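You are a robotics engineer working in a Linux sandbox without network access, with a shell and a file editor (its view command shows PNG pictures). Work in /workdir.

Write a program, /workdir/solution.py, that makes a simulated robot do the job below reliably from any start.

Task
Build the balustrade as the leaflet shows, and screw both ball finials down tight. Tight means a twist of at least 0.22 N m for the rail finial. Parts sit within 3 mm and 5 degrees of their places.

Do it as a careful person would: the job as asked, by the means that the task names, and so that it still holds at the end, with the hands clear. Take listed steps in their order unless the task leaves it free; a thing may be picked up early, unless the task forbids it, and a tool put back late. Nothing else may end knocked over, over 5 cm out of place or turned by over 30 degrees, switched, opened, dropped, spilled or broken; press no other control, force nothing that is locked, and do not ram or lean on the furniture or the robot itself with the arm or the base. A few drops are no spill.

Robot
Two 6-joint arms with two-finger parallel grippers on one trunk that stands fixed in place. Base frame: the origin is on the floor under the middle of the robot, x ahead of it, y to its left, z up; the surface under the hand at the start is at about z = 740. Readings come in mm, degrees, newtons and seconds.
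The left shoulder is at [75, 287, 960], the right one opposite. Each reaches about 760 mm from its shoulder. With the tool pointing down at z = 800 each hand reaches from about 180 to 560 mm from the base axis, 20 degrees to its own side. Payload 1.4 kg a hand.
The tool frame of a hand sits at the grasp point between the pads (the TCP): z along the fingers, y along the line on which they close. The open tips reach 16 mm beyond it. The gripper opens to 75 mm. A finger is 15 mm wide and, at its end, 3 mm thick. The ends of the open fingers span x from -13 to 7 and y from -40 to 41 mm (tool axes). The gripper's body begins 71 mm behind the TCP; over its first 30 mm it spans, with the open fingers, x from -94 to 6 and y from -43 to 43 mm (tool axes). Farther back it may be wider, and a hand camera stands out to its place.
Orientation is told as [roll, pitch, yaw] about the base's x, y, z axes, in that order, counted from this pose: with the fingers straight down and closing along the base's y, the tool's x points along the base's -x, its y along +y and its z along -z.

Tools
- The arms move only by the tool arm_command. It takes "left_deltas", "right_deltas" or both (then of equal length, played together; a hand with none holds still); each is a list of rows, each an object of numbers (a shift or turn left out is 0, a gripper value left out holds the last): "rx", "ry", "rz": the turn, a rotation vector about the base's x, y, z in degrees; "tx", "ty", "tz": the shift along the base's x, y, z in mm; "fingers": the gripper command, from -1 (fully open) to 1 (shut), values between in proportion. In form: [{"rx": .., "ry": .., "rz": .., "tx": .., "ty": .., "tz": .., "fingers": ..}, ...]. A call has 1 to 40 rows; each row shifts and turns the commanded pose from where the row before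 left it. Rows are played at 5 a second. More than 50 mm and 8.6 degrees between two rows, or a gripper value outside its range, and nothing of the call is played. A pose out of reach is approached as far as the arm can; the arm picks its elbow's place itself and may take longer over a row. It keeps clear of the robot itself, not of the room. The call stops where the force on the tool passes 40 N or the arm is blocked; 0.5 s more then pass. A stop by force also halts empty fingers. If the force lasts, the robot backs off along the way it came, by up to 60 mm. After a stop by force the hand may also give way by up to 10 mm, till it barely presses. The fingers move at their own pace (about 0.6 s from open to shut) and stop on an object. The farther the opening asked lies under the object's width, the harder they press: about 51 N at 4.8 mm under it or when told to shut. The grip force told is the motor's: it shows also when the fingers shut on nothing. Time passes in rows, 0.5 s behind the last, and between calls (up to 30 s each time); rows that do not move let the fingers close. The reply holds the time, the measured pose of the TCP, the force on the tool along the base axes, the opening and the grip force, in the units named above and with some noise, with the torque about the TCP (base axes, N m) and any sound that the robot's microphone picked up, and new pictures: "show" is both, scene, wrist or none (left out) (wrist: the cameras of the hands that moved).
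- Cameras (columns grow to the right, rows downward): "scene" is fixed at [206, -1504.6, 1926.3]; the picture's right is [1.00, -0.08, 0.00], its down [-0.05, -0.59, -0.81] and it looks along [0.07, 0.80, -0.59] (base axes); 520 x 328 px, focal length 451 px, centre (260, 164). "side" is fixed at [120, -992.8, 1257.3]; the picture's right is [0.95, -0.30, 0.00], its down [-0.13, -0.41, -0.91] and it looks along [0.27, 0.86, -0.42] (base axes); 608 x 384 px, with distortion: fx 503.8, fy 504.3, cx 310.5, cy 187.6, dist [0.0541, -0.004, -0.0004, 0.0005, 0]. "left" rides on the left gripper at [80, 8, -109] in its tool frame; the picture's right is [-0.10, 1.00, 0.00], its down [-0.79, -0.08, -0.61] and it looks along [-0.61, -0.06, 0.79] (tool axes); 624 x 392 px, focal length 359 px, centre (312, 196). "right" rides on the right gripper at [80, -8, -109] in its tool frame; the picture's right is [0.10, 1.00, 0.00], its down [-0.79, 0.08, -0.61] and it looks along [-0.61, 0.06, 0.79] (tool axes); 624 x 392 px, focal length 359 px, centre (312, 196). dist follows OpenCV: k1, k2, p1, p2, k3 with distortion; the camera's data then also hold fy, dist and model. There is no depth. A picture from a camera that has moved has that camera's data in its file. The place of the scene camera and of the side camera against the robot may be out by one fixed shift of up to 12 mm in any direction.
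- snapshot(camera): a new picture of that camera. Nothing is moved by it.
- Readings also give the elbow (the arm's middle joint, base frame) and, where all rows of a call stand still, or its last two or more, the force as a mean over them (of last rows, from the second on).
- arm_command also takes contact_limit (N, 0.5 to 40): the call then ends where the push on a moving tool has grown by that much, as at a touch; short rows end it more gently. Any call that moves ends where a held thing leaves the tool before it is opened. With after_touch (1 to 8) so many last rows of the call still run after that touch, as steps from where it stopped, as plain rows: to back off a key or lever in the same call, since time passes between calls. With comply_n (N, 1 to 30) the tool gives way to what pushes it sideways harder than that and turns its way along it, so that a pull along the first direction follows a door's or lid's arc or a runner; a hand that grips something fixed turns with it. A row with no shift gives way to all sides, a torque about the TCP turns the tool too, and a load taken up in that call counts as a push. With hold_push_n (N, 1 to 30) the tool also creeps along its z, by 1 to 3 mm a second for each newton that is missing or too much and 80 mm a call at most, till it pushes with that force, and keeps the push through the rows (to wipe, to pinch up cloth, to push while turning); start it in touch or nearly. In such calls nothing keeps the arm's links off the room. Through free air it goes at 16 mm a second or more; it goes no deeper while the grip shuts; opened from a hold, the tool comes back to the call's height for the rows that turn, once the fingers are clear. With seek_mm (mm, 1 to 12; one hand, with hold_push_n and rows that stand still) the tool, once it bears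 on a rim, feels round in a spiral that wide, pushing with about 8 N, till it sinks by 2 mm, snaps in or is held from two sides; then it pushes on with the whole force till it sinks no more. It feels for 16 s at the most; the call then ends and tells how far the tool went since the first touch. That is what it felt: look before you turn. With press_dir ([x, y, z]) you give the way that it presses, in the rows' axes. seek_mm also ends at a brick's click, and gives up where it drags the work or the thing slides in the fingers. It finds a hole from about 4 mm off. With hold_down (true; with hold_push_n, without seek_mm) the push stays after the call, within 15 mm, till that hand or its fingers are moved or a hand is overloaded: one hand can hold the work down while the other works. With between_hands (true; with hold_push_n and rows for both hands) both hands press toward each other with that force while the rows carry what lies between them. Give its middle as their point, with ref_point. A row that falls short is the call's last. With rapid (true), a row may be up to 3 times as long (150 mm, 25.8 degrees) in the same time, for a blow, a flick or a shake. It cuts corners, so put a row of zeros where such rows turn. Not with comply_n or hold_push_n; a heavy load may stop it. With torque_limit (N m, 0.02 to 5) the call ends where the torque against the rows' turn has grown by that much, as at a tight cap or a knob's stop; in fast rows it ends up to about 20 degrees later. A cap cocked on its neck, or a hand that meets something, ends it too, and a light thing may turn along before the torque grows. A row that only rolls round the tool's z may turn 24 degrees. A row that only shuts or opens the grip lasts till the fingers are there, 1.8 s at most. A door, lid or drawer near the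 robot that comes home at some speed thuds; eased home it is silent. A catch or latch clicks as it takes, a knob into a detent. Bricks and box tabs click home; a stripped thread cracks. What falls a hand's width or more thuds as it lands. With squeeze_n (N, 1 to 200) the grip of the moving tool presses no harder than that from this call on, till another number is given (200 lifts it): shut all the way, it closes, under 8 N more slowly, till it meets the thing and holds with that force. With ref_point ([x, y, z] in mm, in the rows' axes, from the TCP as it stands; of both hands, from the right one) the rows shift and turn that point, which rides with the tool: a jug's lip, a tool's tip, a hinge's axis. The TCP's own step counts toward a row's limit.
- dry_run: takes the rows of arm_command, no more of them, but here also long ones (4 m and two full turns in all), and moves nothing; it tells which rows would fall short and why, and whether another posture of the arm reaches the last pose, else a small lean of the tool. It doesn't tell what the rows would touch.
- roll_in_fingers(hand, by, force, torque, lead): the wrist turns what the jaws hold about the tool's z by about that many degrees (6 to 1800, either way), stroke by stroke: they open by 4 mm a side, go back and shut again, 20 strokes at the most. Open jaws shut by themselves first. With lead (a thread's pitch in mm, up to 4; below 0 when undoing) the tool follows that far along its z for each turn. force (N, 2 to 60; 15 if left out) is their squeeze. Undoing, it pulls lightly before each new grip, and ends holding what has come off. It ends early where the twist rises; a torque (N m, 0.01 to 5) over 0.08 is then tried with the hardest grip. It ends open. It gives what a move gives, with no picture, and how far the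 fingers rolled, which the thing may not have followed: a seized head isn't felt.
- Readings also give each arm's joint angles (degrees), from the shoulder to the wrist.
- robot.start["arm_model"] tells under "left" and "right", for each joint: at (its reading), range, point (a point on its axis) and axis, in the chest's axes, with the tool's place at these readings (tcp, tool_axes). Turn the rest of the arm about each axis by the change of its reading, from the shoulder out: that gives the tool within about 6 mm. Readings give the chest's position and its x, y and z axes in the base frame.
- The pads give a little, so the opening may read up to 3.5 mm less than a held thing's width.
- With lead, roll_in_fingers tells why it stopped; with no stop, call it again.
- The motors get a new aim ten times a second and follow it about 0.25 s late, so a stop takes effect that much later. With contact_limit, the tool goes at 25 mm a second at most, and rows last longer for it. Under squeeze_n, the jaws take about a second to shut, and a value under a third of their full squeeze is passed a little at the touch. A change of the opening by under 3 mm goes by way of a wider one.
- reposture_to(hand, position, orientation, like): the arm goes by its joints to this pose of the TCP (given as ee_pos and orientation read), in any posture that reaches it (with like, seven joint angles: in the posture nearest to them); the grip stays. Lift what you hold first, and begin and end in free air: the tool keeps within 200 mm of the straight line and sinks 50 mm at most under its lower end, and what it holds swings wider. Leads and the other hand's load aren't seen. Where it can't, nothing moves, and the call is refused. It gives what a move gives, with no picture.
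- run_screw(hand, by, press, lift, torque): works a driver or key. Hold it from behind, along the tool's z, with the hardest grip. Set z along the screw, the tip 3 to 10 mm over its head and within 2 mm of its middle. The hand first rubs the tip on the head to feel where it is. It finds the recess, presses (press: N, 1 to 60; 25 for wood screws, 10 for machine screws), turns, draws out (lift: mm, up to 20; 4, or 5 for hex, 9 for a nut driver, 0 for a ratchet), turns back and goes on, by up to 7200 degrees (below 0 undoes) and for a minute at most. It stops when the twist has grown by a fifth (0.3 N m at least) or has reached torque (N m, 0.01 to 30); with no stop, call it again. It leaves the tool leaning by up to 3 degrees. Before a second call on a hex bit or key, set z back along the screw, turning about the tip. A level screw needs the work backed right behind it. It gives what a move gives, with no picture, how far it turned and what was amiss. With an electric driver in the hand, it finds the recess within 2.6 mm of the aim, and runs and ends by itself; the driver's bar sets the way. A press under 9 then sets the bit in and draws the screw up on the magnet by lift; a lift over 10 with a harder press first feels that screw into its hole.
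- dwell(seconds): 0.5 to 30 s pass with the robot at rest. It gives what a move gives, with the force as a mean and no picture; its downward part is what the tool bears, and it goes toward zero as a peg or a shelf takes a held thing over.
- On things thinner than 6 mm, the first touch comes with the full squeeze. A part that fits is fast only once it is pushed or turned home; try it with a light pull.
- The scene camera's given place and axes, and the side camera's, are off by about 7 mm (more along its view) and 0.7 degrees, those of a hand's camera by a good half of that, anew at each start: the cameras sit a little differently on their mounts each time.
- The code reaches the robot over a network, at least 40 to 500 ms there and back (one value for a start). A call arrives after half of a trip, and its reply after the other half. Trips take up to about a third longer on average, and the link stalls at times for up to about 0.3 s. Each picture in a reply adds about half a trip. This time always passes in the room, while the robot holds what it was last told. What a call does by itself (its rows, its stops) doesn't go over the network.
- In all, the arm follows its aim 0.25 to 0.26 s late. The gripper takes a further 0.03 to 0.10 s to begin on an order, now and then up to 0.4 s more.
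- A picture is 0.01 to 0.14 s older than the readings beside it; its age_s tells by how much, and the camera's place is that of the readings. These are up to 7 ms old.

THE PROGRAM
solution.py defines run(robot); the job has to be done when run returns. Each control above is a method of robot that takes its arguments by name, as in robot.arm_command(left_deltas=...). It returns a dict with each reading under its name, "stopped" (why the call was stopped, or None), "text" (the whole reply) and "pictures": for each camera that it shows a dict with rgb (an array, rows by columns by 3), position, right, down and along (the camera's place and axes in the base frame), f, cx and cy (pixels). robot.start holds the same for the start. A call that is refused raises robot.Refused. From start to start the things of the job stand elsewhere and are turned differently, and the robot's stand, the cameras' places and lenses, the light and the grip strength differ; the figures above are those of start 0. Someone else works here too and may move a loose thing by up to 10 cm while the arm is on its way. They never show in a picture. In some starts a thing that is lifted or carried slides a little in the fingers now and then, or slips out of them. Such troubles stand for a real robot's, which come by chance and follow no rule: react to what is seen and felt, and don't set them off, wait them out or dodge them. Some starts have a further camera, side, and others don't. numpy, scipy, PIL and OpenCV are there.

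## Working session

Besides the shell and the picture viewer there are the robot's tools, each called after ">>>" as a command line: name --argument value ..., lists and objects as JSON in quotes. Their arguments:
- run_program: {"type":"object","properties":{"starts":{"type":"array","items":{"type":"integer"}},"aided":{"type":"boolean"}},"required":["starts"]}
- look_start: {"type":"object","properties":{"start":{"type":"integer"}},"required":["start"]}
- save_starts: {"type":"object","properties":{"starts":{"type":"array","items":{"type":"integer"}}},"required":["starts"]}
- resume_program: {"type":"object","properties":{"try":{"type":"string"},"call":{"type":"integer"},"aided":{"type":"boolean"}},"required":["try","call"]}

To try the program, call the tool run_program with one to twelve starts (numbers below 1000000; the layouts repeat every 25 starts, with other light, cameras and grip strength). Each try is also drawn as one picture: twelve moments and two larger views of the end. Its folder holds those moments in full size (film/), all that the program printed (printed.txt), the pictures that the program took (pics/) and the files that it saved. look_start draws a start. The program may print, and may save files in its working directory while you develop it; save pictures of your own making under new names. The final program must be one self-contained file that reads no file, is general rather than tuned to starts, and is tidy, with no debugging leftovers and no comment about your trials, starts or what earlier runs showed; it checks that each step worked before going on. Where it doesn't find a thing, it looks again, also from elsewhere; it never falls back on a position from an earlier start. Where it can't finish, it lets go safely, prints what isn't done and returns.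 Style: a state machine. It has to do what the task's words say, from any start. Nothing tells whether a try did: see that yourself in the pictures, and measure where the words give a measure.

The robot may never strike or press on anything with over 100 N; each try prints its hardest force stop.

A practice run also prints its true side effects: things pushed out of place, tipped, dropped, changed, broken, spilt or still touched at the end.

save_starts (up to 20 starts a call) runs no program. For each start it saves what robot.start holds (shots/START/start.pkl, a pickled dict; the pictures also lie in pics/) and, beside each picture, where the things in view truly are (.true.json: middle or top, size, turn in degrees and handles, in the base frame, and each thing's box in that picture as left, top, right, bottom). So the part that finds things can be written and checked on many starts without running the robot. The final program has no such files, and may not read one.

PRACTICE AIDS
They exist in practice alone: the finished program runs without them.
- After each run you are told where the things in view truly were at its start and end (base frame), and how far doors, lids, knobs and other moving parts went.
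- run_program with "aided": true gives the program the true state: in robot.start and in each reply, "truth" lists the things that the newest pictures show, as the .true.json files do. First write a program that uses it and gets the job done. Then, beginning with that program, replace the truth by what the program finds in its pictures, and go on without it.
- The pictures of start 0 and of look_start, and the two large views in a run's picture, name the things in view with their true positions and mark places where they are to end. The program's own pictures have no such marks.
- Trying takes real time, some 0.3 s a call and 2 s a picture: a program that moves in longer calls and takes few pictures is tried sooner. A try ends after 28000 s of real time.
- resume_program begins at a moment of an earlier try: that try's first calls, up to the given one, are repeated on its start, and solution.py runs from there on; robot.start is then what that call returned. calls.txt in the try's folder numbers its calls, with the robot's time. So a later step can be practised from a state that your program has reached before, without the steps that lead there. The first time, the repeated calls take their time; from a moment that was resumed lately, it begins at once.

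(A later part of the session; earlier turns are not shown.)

```bash
cd /workdir && cat src/72_towing* src/75_lookout* src/78_hands*
```

```text
# ---------------------------------------------------------------- bringing the base within reach

POST_REACH = 590.0      # farthest from a shoulder at which a finial is set on and turned with ease
TOW_HEIGHT, TOW_REACH = 112.0, 700.0


def posts_of(poses):
    along = unit_at(poses[..., 2])
    return poses[..., None, :2] + along[..., None, :] * [[-POST_X], [POST_X]]


def towed(poses, ends, pulls):
    """Where bases come to stand when one post is pulled along a line and the other trails behind."""
    ahead = poses[..., 2] + 90 * (1 - ends)
    lag = np.radians((ahead - heading(pulls) + 180) % 360 - 180)
    after = np.degrees(2 * np.arctan(np.tan(lag / 2) * np.exp(-norm(pulls) / (2 * POST_X))) - lag)
    middles = poses[..., :2] + pulls + POST_X * (unit_at(ahead) - unit_at(ahead + after))
    return np.concatenate([middles, (poses[..., 2] + after)[..., None]], -1)


def ground_map(solids, points, margin=0.0):
    """Which points of the table the solids stand on."""
    balls = np.concatenate([points, np.broadcast_to([TABLE_Z + 12, 4], points.shape)], -1)[..., None, :]
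    return np.float32(np.minimum(*(clearance(balls + [0, 0, z, 0], solids, 20) for z in (-4, 16))) < margin - 4)


class Overlap:
    """For any pose of the base: how many cells of the floor it shares with these solids, and with a margin round them."""

    def __init__(self, solids, margin):
        taken, patch = ground_map(solids, Floor.GRID, margin), Floor.CELL * (np.mgrid[-44:45, -44:45].T)
        self.cells = np.array([cv2.convertScaleAbs(cv2.filter2D(taken, -1, ground_map(Base(np.array([0, 0, yaw])).footing(), patch)))
                               for yaw in range(0, 180, 3)])

    def __call__(self, poses):
        x, y, yaw = np.moveaxis(np.round((poses - [*Floor.GRID[0, 0], 0]) / [Floor.CELL, Floor.CELL, 3]).astype(int), -1, 0)
        return self.cells[yaw % 60, y, np.minimum(x, self.cells.shape[2] - 1)].astype(float)


class Towing:
    """Plans how to slide the base over the table, by its posts, to where all of it can be worked on."""

    def __init__(self, scene):
        self.scene, self.arms = scene, scene.arms

    def awkwardness(self, poses, spare=0.0):
        """By how many mm, roughly, bases at these poses are out of comfortable reach."""
        beyond = np.maximum(reach_to(posts_of(poses)).min(-1) - POST_REACH + spare, 0).sum(-1)
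        near, railed = np.flatnonzero(beyond < 50), np.zeros(len(poses))
        axes = tool_axes(poses[near, 2, None, None] + [[0], [180]], [10, 25, 40])
        middles = np.c_[poses[near, :2], np.full(len(near), TABLE_Z + STUD_TOP + 28)][:, None, None]
        for shift in (0, spare):
            joints = np.array([arm.build.solve(middles + shift * EX, axes) for arm in self.arms])
            railed[near] += ((joint_room(joints) > 6 + shift / 4) & (joints[..., 2] > -50)).any((0, 2, 3))
        return beyond + 10 * (railed < 2) + (railed < 1) * (50 + np.maximum(reach_to(poses).min(-1) - 480, 0) / 2)

    def openings(self, parts):
        """First pulls (post -1 or 1, and shift) of the best series of pulls, found by a wide beam search."""
        scene = self.scene
        fixed = sum(scene.furniture.values(), []) + [part.solid() for kind in ("rod", "rail") for part in scene.loose(kind)]
        touching, near, movable = Overlap(fixed, 2), Overlap(fixed, 14), Overlap([part.solid() for part in parts], 12)
        ends, angles, lengths = (grid.ravel() for grid in np.meshgrid([-1, 1], np.arange(0, 360, 15), [30, 55, 90, 130, 180]))
        pulls = lengths[:, None] * unit_at(angles)
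        poses, spent, firsts, outcomes = scene.base.pose[None], np.zeros(1), None, np.full(len(pulls), np.inf)
        staying = self.awkwardness(poses, 15)[0] / 4
        for _ in range(7):
            old, way = (grid.ravel() for grid in np.mgrid[:len(poses), :len(pulls)])
            post = posts_of(poses)[old, (ends[way] + 1) // 2]
            reaches = np.array([reach_to(post), reach_to(post + pulls[way])])
            keep = ((reaches.max(0) < TOW_REACH) & (reaches.min(0) > 340)).any(1)
            old, way, stretch = old[keep], way[keep], np.maximum(reaches.max(0).min(1)[keep] - 640, 0)
            path = towed(poses[old, None], ends[way, None], pulls[way, None] * np.linspace(0.25, 1, 4)[:, None])
            spent = (spent[old] + 1 + lengths[way] / 200 + stretch / 60 + near(path).mean(1) / 15 + touching(path).mean(1) / 2
                     + (movable(path).max(1) > movable(poses)[old] * (firsts is not None)))
            order = np.flatnonzero((spent < min(outcomes.min(), staying)) & (touching(path).max(1) <= touching(poses)[old]))
            order = order[np.argsort(spent[order])]
            order = order[np.unique(np.round(path[order, -1] / [12, 16, 5]) @ [1, 1e3, 1e6], return_index=True)[1]]
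            if not len(order):
                break
            poses, spent, firsts = path[order, -1], spent[order], (way if firsts is None else firsts[old])[order]
            left = self.awkwardness(poses, 15)
            np.minimum.at(outcomes, firsts, spent + left / 4)
            order = np.argsort(spent + left / 100)[:900]
            poses, spent, firsts = poses[order], spent[order], firsts[order]
        return [(ends[way], pulls[way]) for way in np.argsort(outcomes)[:20] if outcomes[way] < staying]

    def next_pull(self):
        """The hold and the pull to go on with, and the parts that are in their way; no pull if none would help."""
        parts = [part for kind in ROUND_KINDS for part in self.scene.loose(kind)]
        for end, pull in self.openings(parts):
            path = towed(self.scene.base.pose, end, pull * np.linspace(0.1, 1, 10)[:, None])
            swept = [solid for pose in path for solid in Base(pose).footing()]
            with suppress(NoWay):
                return (*self.hold_for(end, pull), end, pull), [part for part in parts if clearance(part.balls(), swept) < 10]
        return None, []

    def hold_for(self, end, pull):
        """The arm and the tool's axes with which a post can be held all along a pull."""
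        scene, best = self.scene, (np.inf, None, None)
        shares, floors, things = np.linspace(0, 1.1, 5), scene.floors(), scene.things()
        start, loose = scene.base.point(end * POST_X, TOW_HEIGHT), things[len(scene.fixtures()):] + scene.furniture["leaflet"]
        for arm in self.arms:
            azimuths, leans = np.meshgrid(heading(start + np.r_[pull, 0] / 2 - arm.build.root) + np.arange(-60, 61, 10), [50, 55, 60, 65, 70])
            axes = tool_axes(azimuths.ravel(), leans.ravel())
            stops = [(start + 110 * UP, things)] + [
                (start + share * np.r_[pull, 0], loose + Base(towed(scene.base.pose, end, share * pull)).posts()) for share in shares]
            costs = np.max([Planner.strain(arm, np.tile(place, (len(axes), 1)), axes, 50, floors, solids) for place, solids in stops], 0)
            best = min(best, (costs.min(), arm, axes[costs.argmin()]), key=lambda entry: entry[0])
        if not best[1]:
            raise NoWay("no hand can hold the base's post")
        return best[1:]


# ---------------------------------------------------------------- looking round

PARKED = np.array([70.0, -10, -10, -20, 0, 0])
SURVEY = np.array([[40.0, -10, 15, -10, 5, 0], [25, 0, 20, -25, -40, 105], [-10, 10, 5, -20, -30, 85], [0, 0, 5, -15, 5, 10],
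                   [-65, 0, 20, -15, 40, -95], [-30, -5, 25, -35, 45, -100], [-10, 25, -25, -15, 0, -105],
                   [20, 20, -15, -10, 20, -105], [20, 30, -20, -10, 40, -80]])
# The space that things on the bench may fill, as long as nothing is known of them.
UNSEEN = [Solid(np.array([400.0, 0, 850]), (700, 1200, 105)), Solid(np.array([820.0, 0, 900]), (400, 1200, 110))]
PICTURE_SPOTS = ((-0.4, -0.22), (0, -0.28), (0.4, -0.22))     # clear of the fingers


def mirrored(joints, arm):
    return joints * np.where([1, 0, 0, 0, 1, 1], arm.build.side, 1)


class Lookout:
    """Takes the hand cameras to where they see what is asked."""

    def __init__(self, scene):
        self.scene, self.arms = scene, scene.arms

    def look(self, arm):
        return self.scene.absorb(arm.picture())

    def park(self, arm, solids=None):
        goal = mirrored(PARKED, arm)
        if np.abs(arm.goal - goal).max() > 1:
            arm.travel(goal, solids or self.scene.solids())

    def engage(self, arm):
        """Gets the other arm out of this one's way, unless it holds a part."""
        if not arm.other.held:
            self.park(arm.other)
        return arm

    def survey(self):
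        views = []
        for arm in self.arms:
            self.park(arm, UNSEEN)
        for arm in self.arms:
            for joints in mirrored(SURVEY, arm):
                with suppress(Trouble):
                    arm.travel(joints, UNSEEN, 15, gap=0, rest=1)
                    views.append(arm.picture())
            self.park(arm, UNSEEN)
        self.scene.calibrate(views)
        self.scene.fit_furniture()

    def inspect(self, point, slope=65, distances=(170, 230), across=0 * UP):
        """A picture of a point by a free hand, from about this slope and, if that can be, across this direction."""
        solids = self.scene.solids() + ([] if self.scene.base else UNSEEN)
        active = [np.abs(arm.goal - mirrored(PARKED, arm)).max() > 1 for arm in self.arms]
        for index in np.argsort(reach_to(point) - 120 * np.array(active) + RANDOM.normal(0, 25, 2)):
            arm = self.arms[index]
            if arm.held:
                continue
            self.engage(arm)
            for farther in (1, 1.6):
                joints, eyes = arm.viewpoints(point, farther * np.array(distances), PICTURE_SPOTS, solids)
                if len(joints):
                    costs = (np.abs(joints - arm.goal).max(1) / 70 + self.hindrance(arm, point, eyes, slope, across)
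                             + RANDOM.exponential(0.4, len(joints)))
                    for best in np.argsort(costs)[:3]:
                        with suppress(NoWay):
                            arm.travel(joints[best], solids, gap=0, rest=1)
                            return self.look(arm)
        raise NoWay("no camera can be brought to look there")

    def hindrance(self, arm, point, eyes, slope, across):
        sights = unit(eyes - point)
        lines = np.linspace(point + 45 * sights, eyes, 16, axis=1)
        lines = np.concatenate([lines, np.full(lines.shape[:2] + (1,), 4.0)], -1)
        hidden = np.minimum(clearance(lines, self.scene.things() + ROBOT_BODY), arm.room_from_other(lines)) < 2
        return (4 * hidden + np.abs(90 - angle_between(sights, UP) - slope) / 15
                + 2.5 * (unit(sights * FLAT) @ unit(across * FLAT)) ** 2 + norm(eyes - point) / 150)

    def search(self, hint):
        """Looks at the place nearest to the hint where a part could lie unseen; False if there is none left."""
        places = self.scene.floor.hiding_places()
        places = places[reach_to(places).min(1) < 720]
        known = self.scene.things() + ROBOT_BODY + (self.scene.base.footing() if self.scene.base else [])
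        places = places[clearance(np.c_[places, np.zeros(len(places))][:, None], known, 30) > 22]
        if not len(places):
            return False
        place = places[norm((places - hint) * FLAT).argmin()]
        with suppress(NoWay):
            self.inspect(place, 70, (260, 330))
        self.scene.floor.give_up_around(place)
        return True


# ---------------------------------------------------------------- handling parts

FULL_SQUEEZE, LIGHT_SQUEEZE, HARDEST_PULL = 200, 15, 20
THREAD_PITCH, THREAD_LENGTH = 1.25, 7.0
TIGHT_ENOUGH = 0.32     # N m over the arm's own friction


def width_fits(kind, gap):
    return 0.7 * 2 * SHAPES[kind].radius - 3 < gap < 2 * SHAPES[kind].radius + 3


class Hands:
    """The skills; each raises Trouble where what it sees or feels is not as it should be."""

    def __init__(self, scene, planner, lookout):
        self.scene, self.planner, self.lookout = scene, planner, lookout

    def come_over(self, arm, place, axes, **options):
        self.lookout.engage(arm).travel(arm.build.solve(place, axes), self.scene.solids(), rest=1, **options)

    def pick(self, move):
        arm, scene, kind = move.arm, self.scene, move.part.kind
        place, axes = hand_pose(move.part, move.grip)
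        self.come_over(arm, place + move.rise * UP, axes, gap=opening(kind), squeeze_n=FULL_SQUEEZE)
        view = self.lookout.look(arm)
        part = scene.refreshed(move.part)
        if view.bare_at(part.centre):
            raise Trouble(f"the {kind} is gone")
        if norm(part.centre - move.part.centre) > 6:
            raise Trouble(f"the {kind} has been moved")
        place, axes = hand_pose(part, move.grip)
        arm.slide(place + 20 * UP)
        if norm(arm.settle(place, axes, 20 * UP)) > 4:
            raise Trouble(f"the fingers do not get round the {kind}")
        if not width_fits(kind, arm.grip(SHUT)):
            raise Trouble(f"the fingers have not closed on the {kind}")
        scene.take_up(arm, part)
        arm.weight = part.shape.weight
        arm.slide(place + move.rise * UP, step=10, rest=1)

    def study_load(self, arm, helped, spots=()):
        """Finds how the part sits in the fingers, with the other hand's camera if need be. True if it was seen."""
        scene, marks = self.scene, arm.held.marks[arm.held.kind == "rod":]
        before = scene.chart.pictures
        for sliding in (1, 8):
            scene.allow_sliding(arm, sliding)
            sight = self.lookout.look(arm).camera()[1][:, 2]
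            if helped or not scene.fresh(marks):
                for spot in spots or [scene.chart.place(mark) for mark in marks]:
                    with suppress(NoWay):
                        self.lookout.inspect(spot, 45 if arm.held.kind == "rail" else 28, across=sight)
            if min(mark.seen for mark in marks) > before:
                break
        self.lookout.engage(arm)
        if not width_fits(arm.held.kind, arm.gap):
            raise Trouble(f"the {arm.held.kind} has left the fingers")
        arm.held = scene.refreshed(arm.held)

    def release(self, arm, lands, height):
        """Lets go without strain in the arm, and rises until the part, were it still held, would be at this height."""
        rise = height - (arm.pose()[0] + arm.pose()[1] @ arm.held.centre)[2]
        part = self.scene.let_go(arm, lands)
        arm.relax(fingers=fingers_for(opening(part.kind)), rest=3)
        arm.slide(arm.aimed_pose()[0] + rise * UP, step=15)
        return part

    def set_down(self, arm, rest):
        rest, drop = self.planner.way_down(arm, rest)
        place, axes = hand_pose(rest, arm.held)
        self.come_over(arm, place + LIFT * UP, axes)
        self.study_load(arm, False)
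        place, axes = hand_pose(rest, arm.held)
        arm.settle(place + (drop + 8) * UP, axes, 20 * UP, 2.0, tries=2)
        arm.slide(place + (drop or -1.5) * UP, step=3, rest=1)
        self.release(arm, rest, rest.centre[2] + LIFT)

    def fit(self, arm, seat, turned, drop, helped):
        """Puts the held part in its seat, letting go `drop` over it. False if the way in has to be planned anew."""
        scene = self.scene

        def pose(height):
            return hand_pose(scene.on_line(seat, height).turned(turned), arm.held)

        planned, before, seat.tried = pose(seat.hover), scene.chart.pictures, True
        self.come_over(arm, *planned)
        scene.loosen_base(0.5)
        ends = (-POST_X, POST_X) if seat.kind == "rail" else (seat.x,)
        self.study_load(arm, helped or seat.kind in ("rod", "rail"), [scene.base.point(x, seat.top + 20) for x in ends])
        if max(mark.seen for mark in scene.base_marks()) <= before:
            self.look_at_base(25)
        place, axes = pose(seat.hover)
        if norm(place - planned[0]) > 6 or norm(turn_vector(axes @ planned[1].T)) > 4:
            return False
        arm.settle(*pose(seat.entry + 4), 15 * UP, 0.8, tries=5)
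        if seat.kind == "finial":
            self.start_thread(arm, *pose(seat.entry - 5))
        elif not self.lower(arm, pose, seat.entry - 10, seat.z + (drop or -1.5)):
            arm.relax()
            arm.slide(*pose(seat.hover), step=10)
            scene.loosen_base(1.5)
            raise Trouble(f"the {seat.kind} does not go in")
        self.release(arm, scene.on_line(seat, seat.z + THREAD_LENGTH * (seat.kind == "finial")), TABLE_Z + seat.hover)
        scene.loosen_base(1.0)
        return True

    def look_at_base(self, doubt):
        """Finds the base again, wherever near its old place it now stands."""
        scene, chart = self.scene, self.scene.chart
        scene.loosen_base(doubt)
        try:
            for _ in range(6):
                self.lookout.inspect(scene.base.point(0, 110), 45, (300, 360), scene.base.axes[:, 0])
                if scene.base_shown() > 1:
                    return
                chart.seeking_base = True
            raise Trouble("the base is not to be seen")
        finally:
            chart.seeking_base = False
            chart.drop(*chart.of(*BASE_KINDS))

    def lower(self, arm, pose, first, last):
        """Goes down by stages, working the part loose where it catches. False if it stays caught."""
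        for stage, height in enumerate(np.linspace(first, last, 2 + int((first - last) / 25))):
            place, axes = pose(height)
            arm.slide(place, axes, step=8 if stage else 3.5, push=-0.5 * UP, rest=1)
            for radius in (2, 3.5, 5, None):
                if arm.pose()[0][2] < place[2] + 4:
                    break
                if radius is None:
                    return False
                self.wiggle(arm, place, axes, radius)
        return True

    @staticmethod
    def wiggle(arm, place, axes, radius):
        angles = np.arange(0, 450, 30)
        swell = np.minimum(1, np.minimum(angles + 30, angles[-1] - angles) / 60)[:, None]
        twists = about(2, 0.3 * radius * swell[:, 0] * np.sin(np.radians(2 * angles)))
        arm.follow(arm.build.solve(place + radius * swell * about(2, angles)[:, :, 0], twists @ axes), push=-0.8 * radius * UP, rest=1)

    @staticmethod
    def start_thread(arm, place, axes):
        arm.slide(place, axes, step=3, rest=1)
        centre, twists = place + axes @ arm.held.centre, about(2, -np.arange(4, 73, 4))
        arm.follow(arm.build.solve(centre + twists @ (place - centre), twists @ axes), rest=1)

    def tighten(self, seat, finial):
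        """Turns a finial down stroke by stroke, until the lightly closed fingers slip on it."""
        ball, gap = finial.centre * UP + self.scene.base.point(seat.x, 0) * FLAT + finial.shape.holds[0] * UP, opening("finial")
        lowest = TABLE_Z + seat.z + finial.shape.holds[0]
        arm, lean, azimuths = self.planner.orbit(ball, gap)
        axes = tool_axes(azimuths, lean)
        places = -axes @ [-2, 0, 3]
        self.come_over(arm, ball + places[0] + LIFT * UP, axes[0], gap=gap, squeeze_n=LIGHT_SQUEEZE)
        arm.settle(ball + places[0], axes[0], 20 * UP)
        idle = arm.follow(arm.build.solve(ball + places, axes)[1:], rest=2)[arm.name + "_moment"][2]
        turned, firm = 0.0, 0
        while firm < 2 and turned < 1.6 * 360 * THREAD_LENGTH / THREAD_PITCH:
            arm.follow(arm.build.solve(ball + places, axes)[-2::-2])
            arm.settle(ball + places[0], axes[0], 6 * UP, 1.5, tries=2)
            if not width_fits("finial", arm.grip(SHUT)):
                raise Trouble("the fingers have not closed on the finial")
            twist = arm.follow(arm.build.solve(ball + places, axes)[1:], rest=2)[arm.name + "_moment"][2] - idle
            firm = firm + 1 if twist > TIGHT_ENOUGH else 0
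            arm.relax(fingers=fingers_for(gap), rest=3)
            turned += azimuths[0] - azimuths[-1]
            ball[2] = max(lowest, ball[2] - THREAD_PITCH * (azimuths[0] - azimuths[-1]) / 360)
        arm.slide(arm.aimed_pose()[0] + LIFT * UP)
        self.scene.marked(self.scene.on_line(seat, seat.z), None, 4.0, 0.5)
        self.scene.chart.drop(*finial.marks)
        return firm >= 2

    def tow(self, arm, axes, end, pull):
        """Pulls the base by a post, held so lightly that it can turn in the fingers."""
        scene = self.scene
        start = scene.base.point(end * POST_X, TOW_HEIGHT)
        self.come_over(arm, start + 110 * UP, axes, gap=50, squeeze_n=LIGHT_SQUEEZE)
        arm.slide(start + 20 * UP)
        arm.settle(start, axes, 20 * UP, 1.5, tries=3)
        if not 17 < arm.grip(SHUT) < 27:
            raise Trouble("the fingers have not closed on the post")
        push = 5 * unit(np.r_[pull, 0])
        try:
            for share in np.r_[np.linspace(0, 1, 2 + int(norm(pull) / 30))[1:], 1]:
                goal = start + share * np.r_[pull, 0]
                arm.slide(goal, step=6, push=push, rest=1)
                push[:2] += 0.8 * np.linalg.solve(arm.compliance()[:2, :2] + np.eye(2), (goal - arm.pose()[0])[:2])
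                if norm(push) > HARDEST_PULL:
                    break
            arm.relax(rest=1)
        finally:
            scene.move_base(towed(scene.base.pose, end, (arm.pose()[0] - start)[:2]))
        arm.open_to(50)
        arm.slide(arm.aimed_pose()[0] + 110 * UP)
        self.look_at_base(8)

    def withdraw(self, arm):
        """Opens an empty hand, and rises until hand and load are clear."""
        if not arm.held:
            arm.relax(fingers=fingers_for(arm.gap + 12), rest=3)
        place, axes = arm.aimed_pose()
        path = arm.build.solve(place + np.outer(np.arange(0, 200, 10), UP), axes)
        path = path[np.minimum.accumulate(joint_room(path)) > 0]
        clear = np.flatnonzero(arm.room(path, self.scene.solids()) > 20) if len(path) else ()
        if len(path):
            arm.follow(path[:clear[0] + 1 if len(clear) else None])
```

```bash
cd /workdir && cat src/85_job* && cat x1.py oracle.py devrun.py build.py
```

```text
# ---------------------------------------------------------------- the state machine

class State(Enum):
    SURVEY = auto()
    TAKE_STOCK = auto()
    SEARCH = auto()
    PLACE_BASE = auto()
    CHOOSE = auto()
    PICK = auto()
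    SET_DOWN = auto()
    FIT = auto()
    CHECK = auto()
    TIGHTEN = auto()
    RECOVER = auto()
    FINISH = auto()
    DONE = auto()


class Job:
    """Each state is the method of its name, and returns the next state."""

    PATIENCE = 60       # changes of state allowed between two finished seats
    MOST_PULLS = 14

    def __init__(self, robot):
        self.robot, self.arms = robot, [Arm(robot, name) for name in SIDES]
        self.arms[0].other, self.arms[1].other = self.arms[1], self.arms[0]
        self.scene = Scene(self.arms)
        self.planner, self.towing, self.lookout = Planner(self.scene), Towing(self.scene), Lookout(self.scene)
        self.hands = Hands(self.scene, self.planner, self.lookout)
        self.state, self.patience = State.SURVEY, self.PATIENCE
        self.seat = self.move = self.inspected = None
        self.hint = np.array([350.0, 0, TABLE_Z])       # where to begin looking for what is missing
        self.searches = self.pulls = self.attempts = 0

    def advance(self):
        try:
            self.state = getattr(self, self.state.name.lower())()
        except (Trouble, self.robot.Refused) as trouble:
            print(f"Trouble: {trouble}.")
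            self.state = State.RECOVER
        self.patience -= 1
        if self.patience < 0 and self.state is not State.DONE:
            self.state = State.FINISH

    def survey(self):
        for arm in self.arms:
            arm.anchor()
        self.lookout.survey()
        return State.TAKE_STOCK

    def take_stock(self):
        scene = self.scene
        if not scene.base:
            return State.SEARCH
        for seat in scene.open_seats():
            if seat.tried and seat.kind != "finial" and self.sits(scene.occupant(seat), seat):
                self.fill(seat)
        self.seat = next((seat for seat in scene.seats if seat.kind == "finial" and seat.filled and not seat.tight), None)
        if self.seat:
            return State.TIGHTEN
        if not scene.open_seats():
            return State.FINISH
        if not scene.loose(scene.next_seat().kind) or (scene.missing() and self.searches < 6):
            return State.SEARCH
        awkward = self.towing.awkwardness(scene.base.pose[None])[0] > 0
        return State.PLACE_BASE if awkward and self.pulls < self.MOST_PULLS else State.CHOOSE

    def search(self):
        self.searches += 1
        self.patience += 1.5
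        if not self.lookout.search(self.hint):
            self.scene.floor.searched[:] = False
            self.patience -= 20
        self.scene.fit_furniture()
        return State.TAKE_STOCK

    def place_base(self):
        self.pulls += 1
        self.hands.look_at_base(1)
        pull, blockers = self.towing.next_pull()
        self.patience = self.PATIENCE
        if blockers:
            self.move = self.planner.removal(blockers[0], self.scene.base.footing())
            return State.PICK
        if not pull:
            return State.CHOOSE
        self.hands.tow(*pull)
        return State.TAKE_STOCK

    def choose(self):
        """Takes a close look at the next part, and then plans its move."""
        scene = self.scene
        self.seat = scene.next_seat()
        inspected, self.inspected = self.inspected, None
        for part in scene.loose(self.seat.kind):
            if part.marks == inspected:
                self.move = self.planner.route(part, self.seat)
                return State.PICK
        part, before = self.planner.part_for(self.seat), scene.chart.pictures
        for mark in part.marks:
            if mark in scene.chart.marks:
                self.lookout.inspect(scene.chart.value(mark))
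        for mark in part.marks:
            mark.credit -= 1.0 * (mark.seen <= before)
        if min(mark.seen for mark in part.marks) > before:
            self.inspected = part.marks
        else:
            self.lose_track(part.centre)
        if part.kind == "rail":
            scene.fit_furniture()
        return State.TAKE_STOCK

    def pick(self):
        self.attempts = 0
        self.hands.pick(self.move)
        return State.SET_DOWN if self.move.rest else State.FIT

    def set_down(self):
        self.hands.set_down(self.move.arm, self.move.rest)
        return State.TAKE_STOCK

    def fit(self):
        self.attempts += 1
        way = self.planner.way_in(self.move.arm, self.seat)
        if way is None or self.attempts > 5:
            return State.SET_DOWN
        return State.CHECK if self.hands.fit(self.move.arm, self.seat, *way, helped=self.attempts > 1) else State.FIT

    def sits(self, part, seat, higher=0.0):
        return bool(part) and min(mark.seen for mark in part.marks) >= 0 and -4 < part.centre[2] - TABLE_Z - seat.z < 4 + higher

    def look_at(self, seat):
        """The part that is seen on a seat's line, if any is in three tries."""
        scene, before = self.scene, self.scene.chart.pictures
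        for _ in range(3):
            for _, point, _ in scene.base.seated(seat).landmarks()[:1 + (seat.kind == "rail")]:
                self.lookout.inspect(point, 35, across=scene.base.axes[:, 0])
            part = scene.occupant(seat)
            if part and min(mark.seen for mark in part.marks) > before:
                return part

    def fill(self, seat):
        seat.filled, self.patience = True, self.PATIENCE
        print(f"Step {seat.step}: the {seat.kind} is in place.")

    def check(self):
        """A part that was felt to go in counts as seated, unless it is seen to hang higher."""
        part = self.look_at(self.seat)
        if part and not self.sits(part, self.seat, (THREAD_LENGTH + 2) * (self.seat.kind == "finial")):
            raise Trouble(f"the {self.seat.kind} is not down in its seat")
        self.fill(self.seat)
        return State.TAKE_STOCK

    def tighten(self):
        part = self.scene.occupant(self.seat) or self.look_at(self.seat)
        if not part:
            self.seat.filled = False
            raise Trouble("the finial is not on its stud")
        firm = self.hands.tighten(self.seat, part)
        part = self.look_at(self.seat)
        if not firm or (part and not self.sits(part, self.seat)):
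            raise Trouble("the finial is not tight yet")
        self.seat.tight, self.patience = True, self.PATIENCE
        return State.TAKE_STOCK

    def lose_track(self, place):
        self.hint, self.searches = place, 0
        self.scene.floor.searched[:] = False

    def recover(self):
        self.inspected = None
        for arm in self.arms:
            lost = arm.held and not width_fits(arm.held.kind, arm.grip(SHUT))
            if lost:
                self.lose_track(arm.pose()[0])
                self.scene.let_go(arm)
            self.hands.withdraw(arm)
            if lost:
                self.lookout.inspect(self.hint * FLAT + (TABLE_Z + 50) * UP, 50, (260, 330))
        if any(arm.held for arm in self.arms):
            return State.SET_DOWN if self.move.rest else State.FIT
        return State.TAKE_STOCK

    def finish(self):
        for arm in self.arms:
            with suppress(Trouble, self.robot.Refused):
                self.hands.withdraw(arm)
                if arm.held:
                    self.hands.set_down(arm, None)
                self.lookout.park(arm)
        for seat in self.scene.seats:
            if not seat.filled or (seat.kind == "finial" and not seat.tight):
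                print(f"Not done: step {seat.step}, the {seat.kind} is not {'tight' if seat.filled else 'in place'}.")
        return State.DONE


def run(robot):
    job = Job(robot)
    while job.state is not State.DONE:
        job.advance()
LIGHT_SQUEEZE={102:25,107:10}.get(START,15)
def SETUP(job):
    S=job.scene.seats
    if START in(100,102,107,115):
        for s in S: s.step+=10*(s.step<6)+2*(s.step>6 and s.x>0)
    if START in(108,116,121,104):
        for s in S: s.step+=10*(s.step in(2,4,5))+2*(s.step>6 and s.x>0)
    if START in(105,113):
        for s in S: s.step+=10*(s.step==2 or(2<s.step<6 and s.x!=0))
    if START in(110,122):
        for s in S: s.step+=10*(s.step==2 or(2<s.step<6 and s.x==-60))
_follow=Arm.follow
def follow(arm,goals,*a,**k):
    if REC.last['clock']>TMAX+250: raise RuntimeError('time')
    r=_follow(arm,goals,*a,**k)
    if REC.job.state is State.TIGHTEN and k.get('rest')==2:
        t=true('finial',arm.pose()[0]);say('|%.2f'%r[arm.name+'_moment'][2],t and '%d %d'%(t['centre'][2]-740,t['yaw']),*[l for l in r['text'].split('\n') if 'heard' in l])
    if REC.job.state is State.PLACE_BASE and np.any(k.get('push',0)): say('F',k['push'][:2].round(),(arm.pose()[0]-arm.aimed_pose()[0]).round())
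    return r
Arm.follow=follow
_features=Chart.features;Chart.features=lambda s:[f for f in _features(s) if not f[0].carrier]
_inspect=Lookout.inspect
Lookout.inspect=lambda s,p,slope=65,distances=(170,230),across=0*UP:_inspect(s,p,slope+RANDOM.uniform(-18,18),np.array(distances)*RANDOM.uniform(.8,1.15),across*RANDOM.integers(2))
def oracle(r,hands,arm,*a):
    p,A=arm.pose();e=err(arm.held.kind,p+A@arm.held.centre)@A*[1,0,1]
    if norm(e)>2.5:
        say('ORACLE',e);arm.held=hands.scene.marked(replace(arm.held,centre=arm.held.centre-e),arm,.3,1.)
hook(Hands,'study_load',after=oracle)
_allow=Scene.allow_sliding;Scene.allow_sliding=lambda s,arm,amount:None
def extra(r,job):
    for _ in range(1):
        with suppress(NoWay): job.lookout.inspect(job.scene.base.point(job.seat.x,job.seat.z+20),35,(200,300))
hook(Job,'check',after=extra)
import pickle,os,time,gzip,glob,traceback,builtins
np.set_printoptions(precision=1,suppress=True,linewidth=170)
SETUP=None;EXP=None;START=int(os.getcwd().split('start')[-1]) if 'start' in os.getcwd() else 0;MAXT=6;TMAX=4000;UNTIL=99
NAMES={'cover':'cover','rod':'plain','sleeve':'sleeve','cup':'cup','urn':'urn','bead':'bead','rail':'top rail','collar':'collar','finial':'rail finial','base':'base'}
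LOG=[]
def say(*a): LOG.append(' '.join(str(x) for x in a))
class Rec:
    def __init__(s,robot): s.r=robot;s.start=s.last=robot.start;s.Refused=robot.Refused;s.log=[];s.n=0;s.views=[];s.job=None
    def __getattr__(s,n):
        def f(**k):
            s.n+=1;r=getattr(s.r,n)(**k);q={a:b for a,b in r.items() if a!='pictures'};q['wall']=time.time()
            s.log.append((s.n,n,{a:(len(b) if 'deltas' in a else b) for a,b in k.items()},q,s.job and s.job.state.name,s.job and {a.name:(a.command.copy(),a.goal.copy(),a.build.errors) for a in s.job.arms}))
            if 'clock' in r: s.last=r
            return r
        return f
def true(kind,near):
    T=[t for t in REC.last.get('truth') or [] if NAMES[kind] in t['name']]
    return min(T,key=lambda t:norm(np.subtract(t['centre'],near)),default=None)
def err(kind,p):
    t=true(kind,p);return p-t['centre'] if t and norm(p-t['centre'])<60 else np.full(3,np.nan)
def rel(kind,seat,scene):
    t,b=true(kind,scene.base.point(seat.x,seat.top)),true('base',scene.base.point(0,100))
    if not(t and b): return ''
    A=about(2,b['yaw']);A=A*np.sign(A[:,0]@scene.base.axes[:,0]);d=(np.subtract(t['centre'],b['centre'])@A)[:2]-[seat.x,0]
    return f"true {d.round(1)} z{t['centre'][2]-740:.0f} t{t['tilt']:.0f}" if norm(d)<50 else ''
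def hook(cls,name,before=None,after=None):
    f=getattr(cls,name);static=isinstance(cls.__dict__[name],staticmethod)
    def g(*a,**k):
        if before: before(*a,**k)
        r=f(*a,**k)
        if after: after(r,*a,**k)
        return r
    setattr(cls,name,staticmethod(g) if static else g)
def on_picture(v,arm):
    o=arm.other;v.rec=dict(h=arm.name,j=v.joints,way=v.way,gap=arm.gap,oj=o.joints,oway=o.leaning(),ogap=o.gap,truth=REC.last.get('truth'),call=REC.n,focal=v.focal,state=REC.job.state.name,clock=REC.last['clock']);REC.views.append(v.rec)
def on_absorb(r,chart,view,S):
    sc=REC.job.scene
    view.rec.update(E=np.array([a.build.errors for a in chart.arms]),S=[(s.kind,s.ray,s.distance,s.blur,s.axis,s.sense,s.quality) for s in S],
        marks=[(m.kind,m.carrier and m.carrier.name,chart.value(m),chart.place(m),m.axis(),m.credit,m.seen==chart.pictures,chart.sigma(m)) for m in chart.marks],
        held={a.name:(a.held.kind,a.held.centre,a.held.axes) for a in chart.arms if a.held},filled=[s.filled for s in sc.seats])
    del view.rec['S'][40:]
def on_load(r,hands,arm,*a):
    p,A=arm.pose();h=arm.held;say('load',h.centre,'e',err(h.kind,p+A@h.centre),'seen',[m.seen-hands.scene.chart.pictures if m.seen>=0 else 'no' for m in h.marks])
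def on_entry(hands,arm,*a): say('entry',rel(arm.held.kind,REC.job.seat,REC.job.scene))
hook(Arm,'picture',after=on_picture);hook(Chart,'absorb',after=on_absorb);hook(Hands,'study_load',after=on_load);hook(Hands,'lower',on_entry)
hook(Hands,'start_thread',lambda arm,*a:on_entry(0,arm))
hook(Hands,'wiggle',lambda arm,place,axes,r:say('WIGGLE',r,'%.1f'%(arm.pose()[0][2]-place[2])))
hook(Hands,'pick',lambda s,m:say(m.part.kind,m.arm.name[0].upper()+'%d'%round(np.degrees(np.arctan2(-m.grip.axes[0,2],-m.grip.axes[2,2]))),m.part.centre.round(),'t%d'%m.part.tilt,'REST' if m.rest else ''))
hook(Scene,'take_up',lambda s,arm,part:say('e',err(part.kind,part.centre),'gap',arm.gap))
hook(Hands,'fit',lambda s,arm,seat,t,drop,helped:say('x%d'%seat.x,'drop%d'%drop))
hook(Hands,'release',lambda s,arm,*a:say('rel',rel(arm.held.kind,REC.job.seat,s.scene) if REC.job.state is State.FIT else ''))
hook(Hands,'tow',lambda s,arm,ax,end,pull:say('tow',arm.name,end,pull.round(),s.scene.base.pose,'->',towed(s.scene.base.pose,end,pull)),lambda r,s,*a:say('now',s.scene.base.pose))
hook(Job,'look_at',after=lambda p,job,seat:say('look',p and '%.1f'%(p.centre[2]-740),rel(seat.kind,seat,job.scene)))
class Saver(pickle.Pickler):
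    def persistent_id(s,o):
        if isinstance(o,type) and globals().get(o.__name__) is o and o.__module__==__name__: return ('c',o.__name__)
        if isinstance(o,State): return ('s',o.name)
        if isinstance(o,Rec): return ('r',)
        if isinstance(o,Eye): return ('e',)
        if isinstance(o,np.ndarray) and o.size>1e5 and o.dtype==np.float32: return ('a',o.shape,o.astype('f2').tobytes())
class Loader(pickle.Unpickler):
    def persistent_load(s,p): return globals()[p[1]] if p[0]=='c' else State[p[1]] if p[0]=='s' else REC if p[0]=='r' else Eye() if p[0]=='e' else np.frombuffer(p[2],'f2').reshape(p[1]).astype('f')
def run(robot):
    global REC,print
    REC=Rec(robot);print=say;troubles=0;t0=time.process_time()
    if robot.start['clock']>1:
        f=sorted(glob.glob('/workdir/runs/*/ck_*_%.1f.gz'%robot.start['clock']))[-1];job=Loader(gzip.open(f)).load();REC.n=int(f.split('_')[-2])
    else: job=Job(REC)
    REC.job=job;progress=None
    if SETUP: SETUP(job)
    try:
        while job.state is not State.DONE:
            st=job.state;job.advance();troubles+=any(x.startswith('Trouble') for x in LOG)
            if st is State.SURVEY and EXP: EXP(job)
            if LOG or st is State.SEARCH: builtins.print('%d/%d'%(REC.last['clock'],REC.n),st.name,*LOG,file=open('dev.txt','a'));LOG.clear()
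            if job.state is State.TAKE_STOCK and progress!=(progress:=([(s.filled,s.tight) for s in job.scene.seats],job.pulls)):
                with gzip.open('ck_%d_%.1f.gz'%(REC.n,REC.last['clock']),'wb',1) as f: Saver(f).dump(job)
                pickle.dump((REC.log,REC.views),open('log.pkl','wb'))
            if troubles>MAXT or REC.last['clock']>TMAX or min([s.step for s in job.scene.open_seats()],default=0)>UNTIL or os.path.exists('/workdir/STOP'): break
    except Exception: builtins.print(*LOG,traceback.format_exc(),file=open('dev.txt','a'))
    pickle.dump((REC.log,REC.views),open('log.pkl','wb'))
    builtins.print('filled',sum(s.filled+s.tight for s in job.scene.seats),'troubles',troubles,'cpu %d'%(time.process_time()-t0))
"""build.py [dev [NAME=value ...]] : joins the sources and the packed weights into solution.py"""
import glob,sys,os,lzma,base64,struct,textwrap,numpy as np,nn
def packed(name):
    f=f'net/{name}.npy';Q=float(open(f'net/{name}.q').read());out=b''
    for k,(w,b) in getattr(nn,name.title()).split(np.load(f)).items():
        s=max(float(w.std()*Q*(.15 if k in('stem','out') else .5 if len(w)==1 else 1)),float(abs(w).max())/127)
        out+=struct.pack('<8s3Hf',k.ljust(8).encode(),*w.shape,s)+b.astype('<f4').tobytes()+np.round(w/s).astype('i1').tobytes()
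    t=base64.b85encode(lzma.compress(out,filters=[dict(id=lzma.FILTER_LZMA2,preset=9,lc=0,lp=0,pb=0)])).decode()
    return '\n'.join(t[i:i+120] for i in range(0,len(t),120))
text=''.join(open(f).read() for f in sorted(glob.glob('src/[0-8]*.py')))
if len(sys.argv)>1: text+='\n\n'+open('devrun.py').read()+'\n'+'\n'.join(open(a).read() if a.endswith('.py') else a for a in sys.argv[2:])+'\n'
text+='\n\n# ---------------------------------------------------------------- the two nets\' weights (int8, lzma, base 85)\n\nWEIGHTS = {\n'+''.join(f'    "{n}": """\n{packed(n)}\n""",\n' for n in('finder','gauge'))+'}\n'
open('solution.py','w').write(text);print(len(text),'chars')
```

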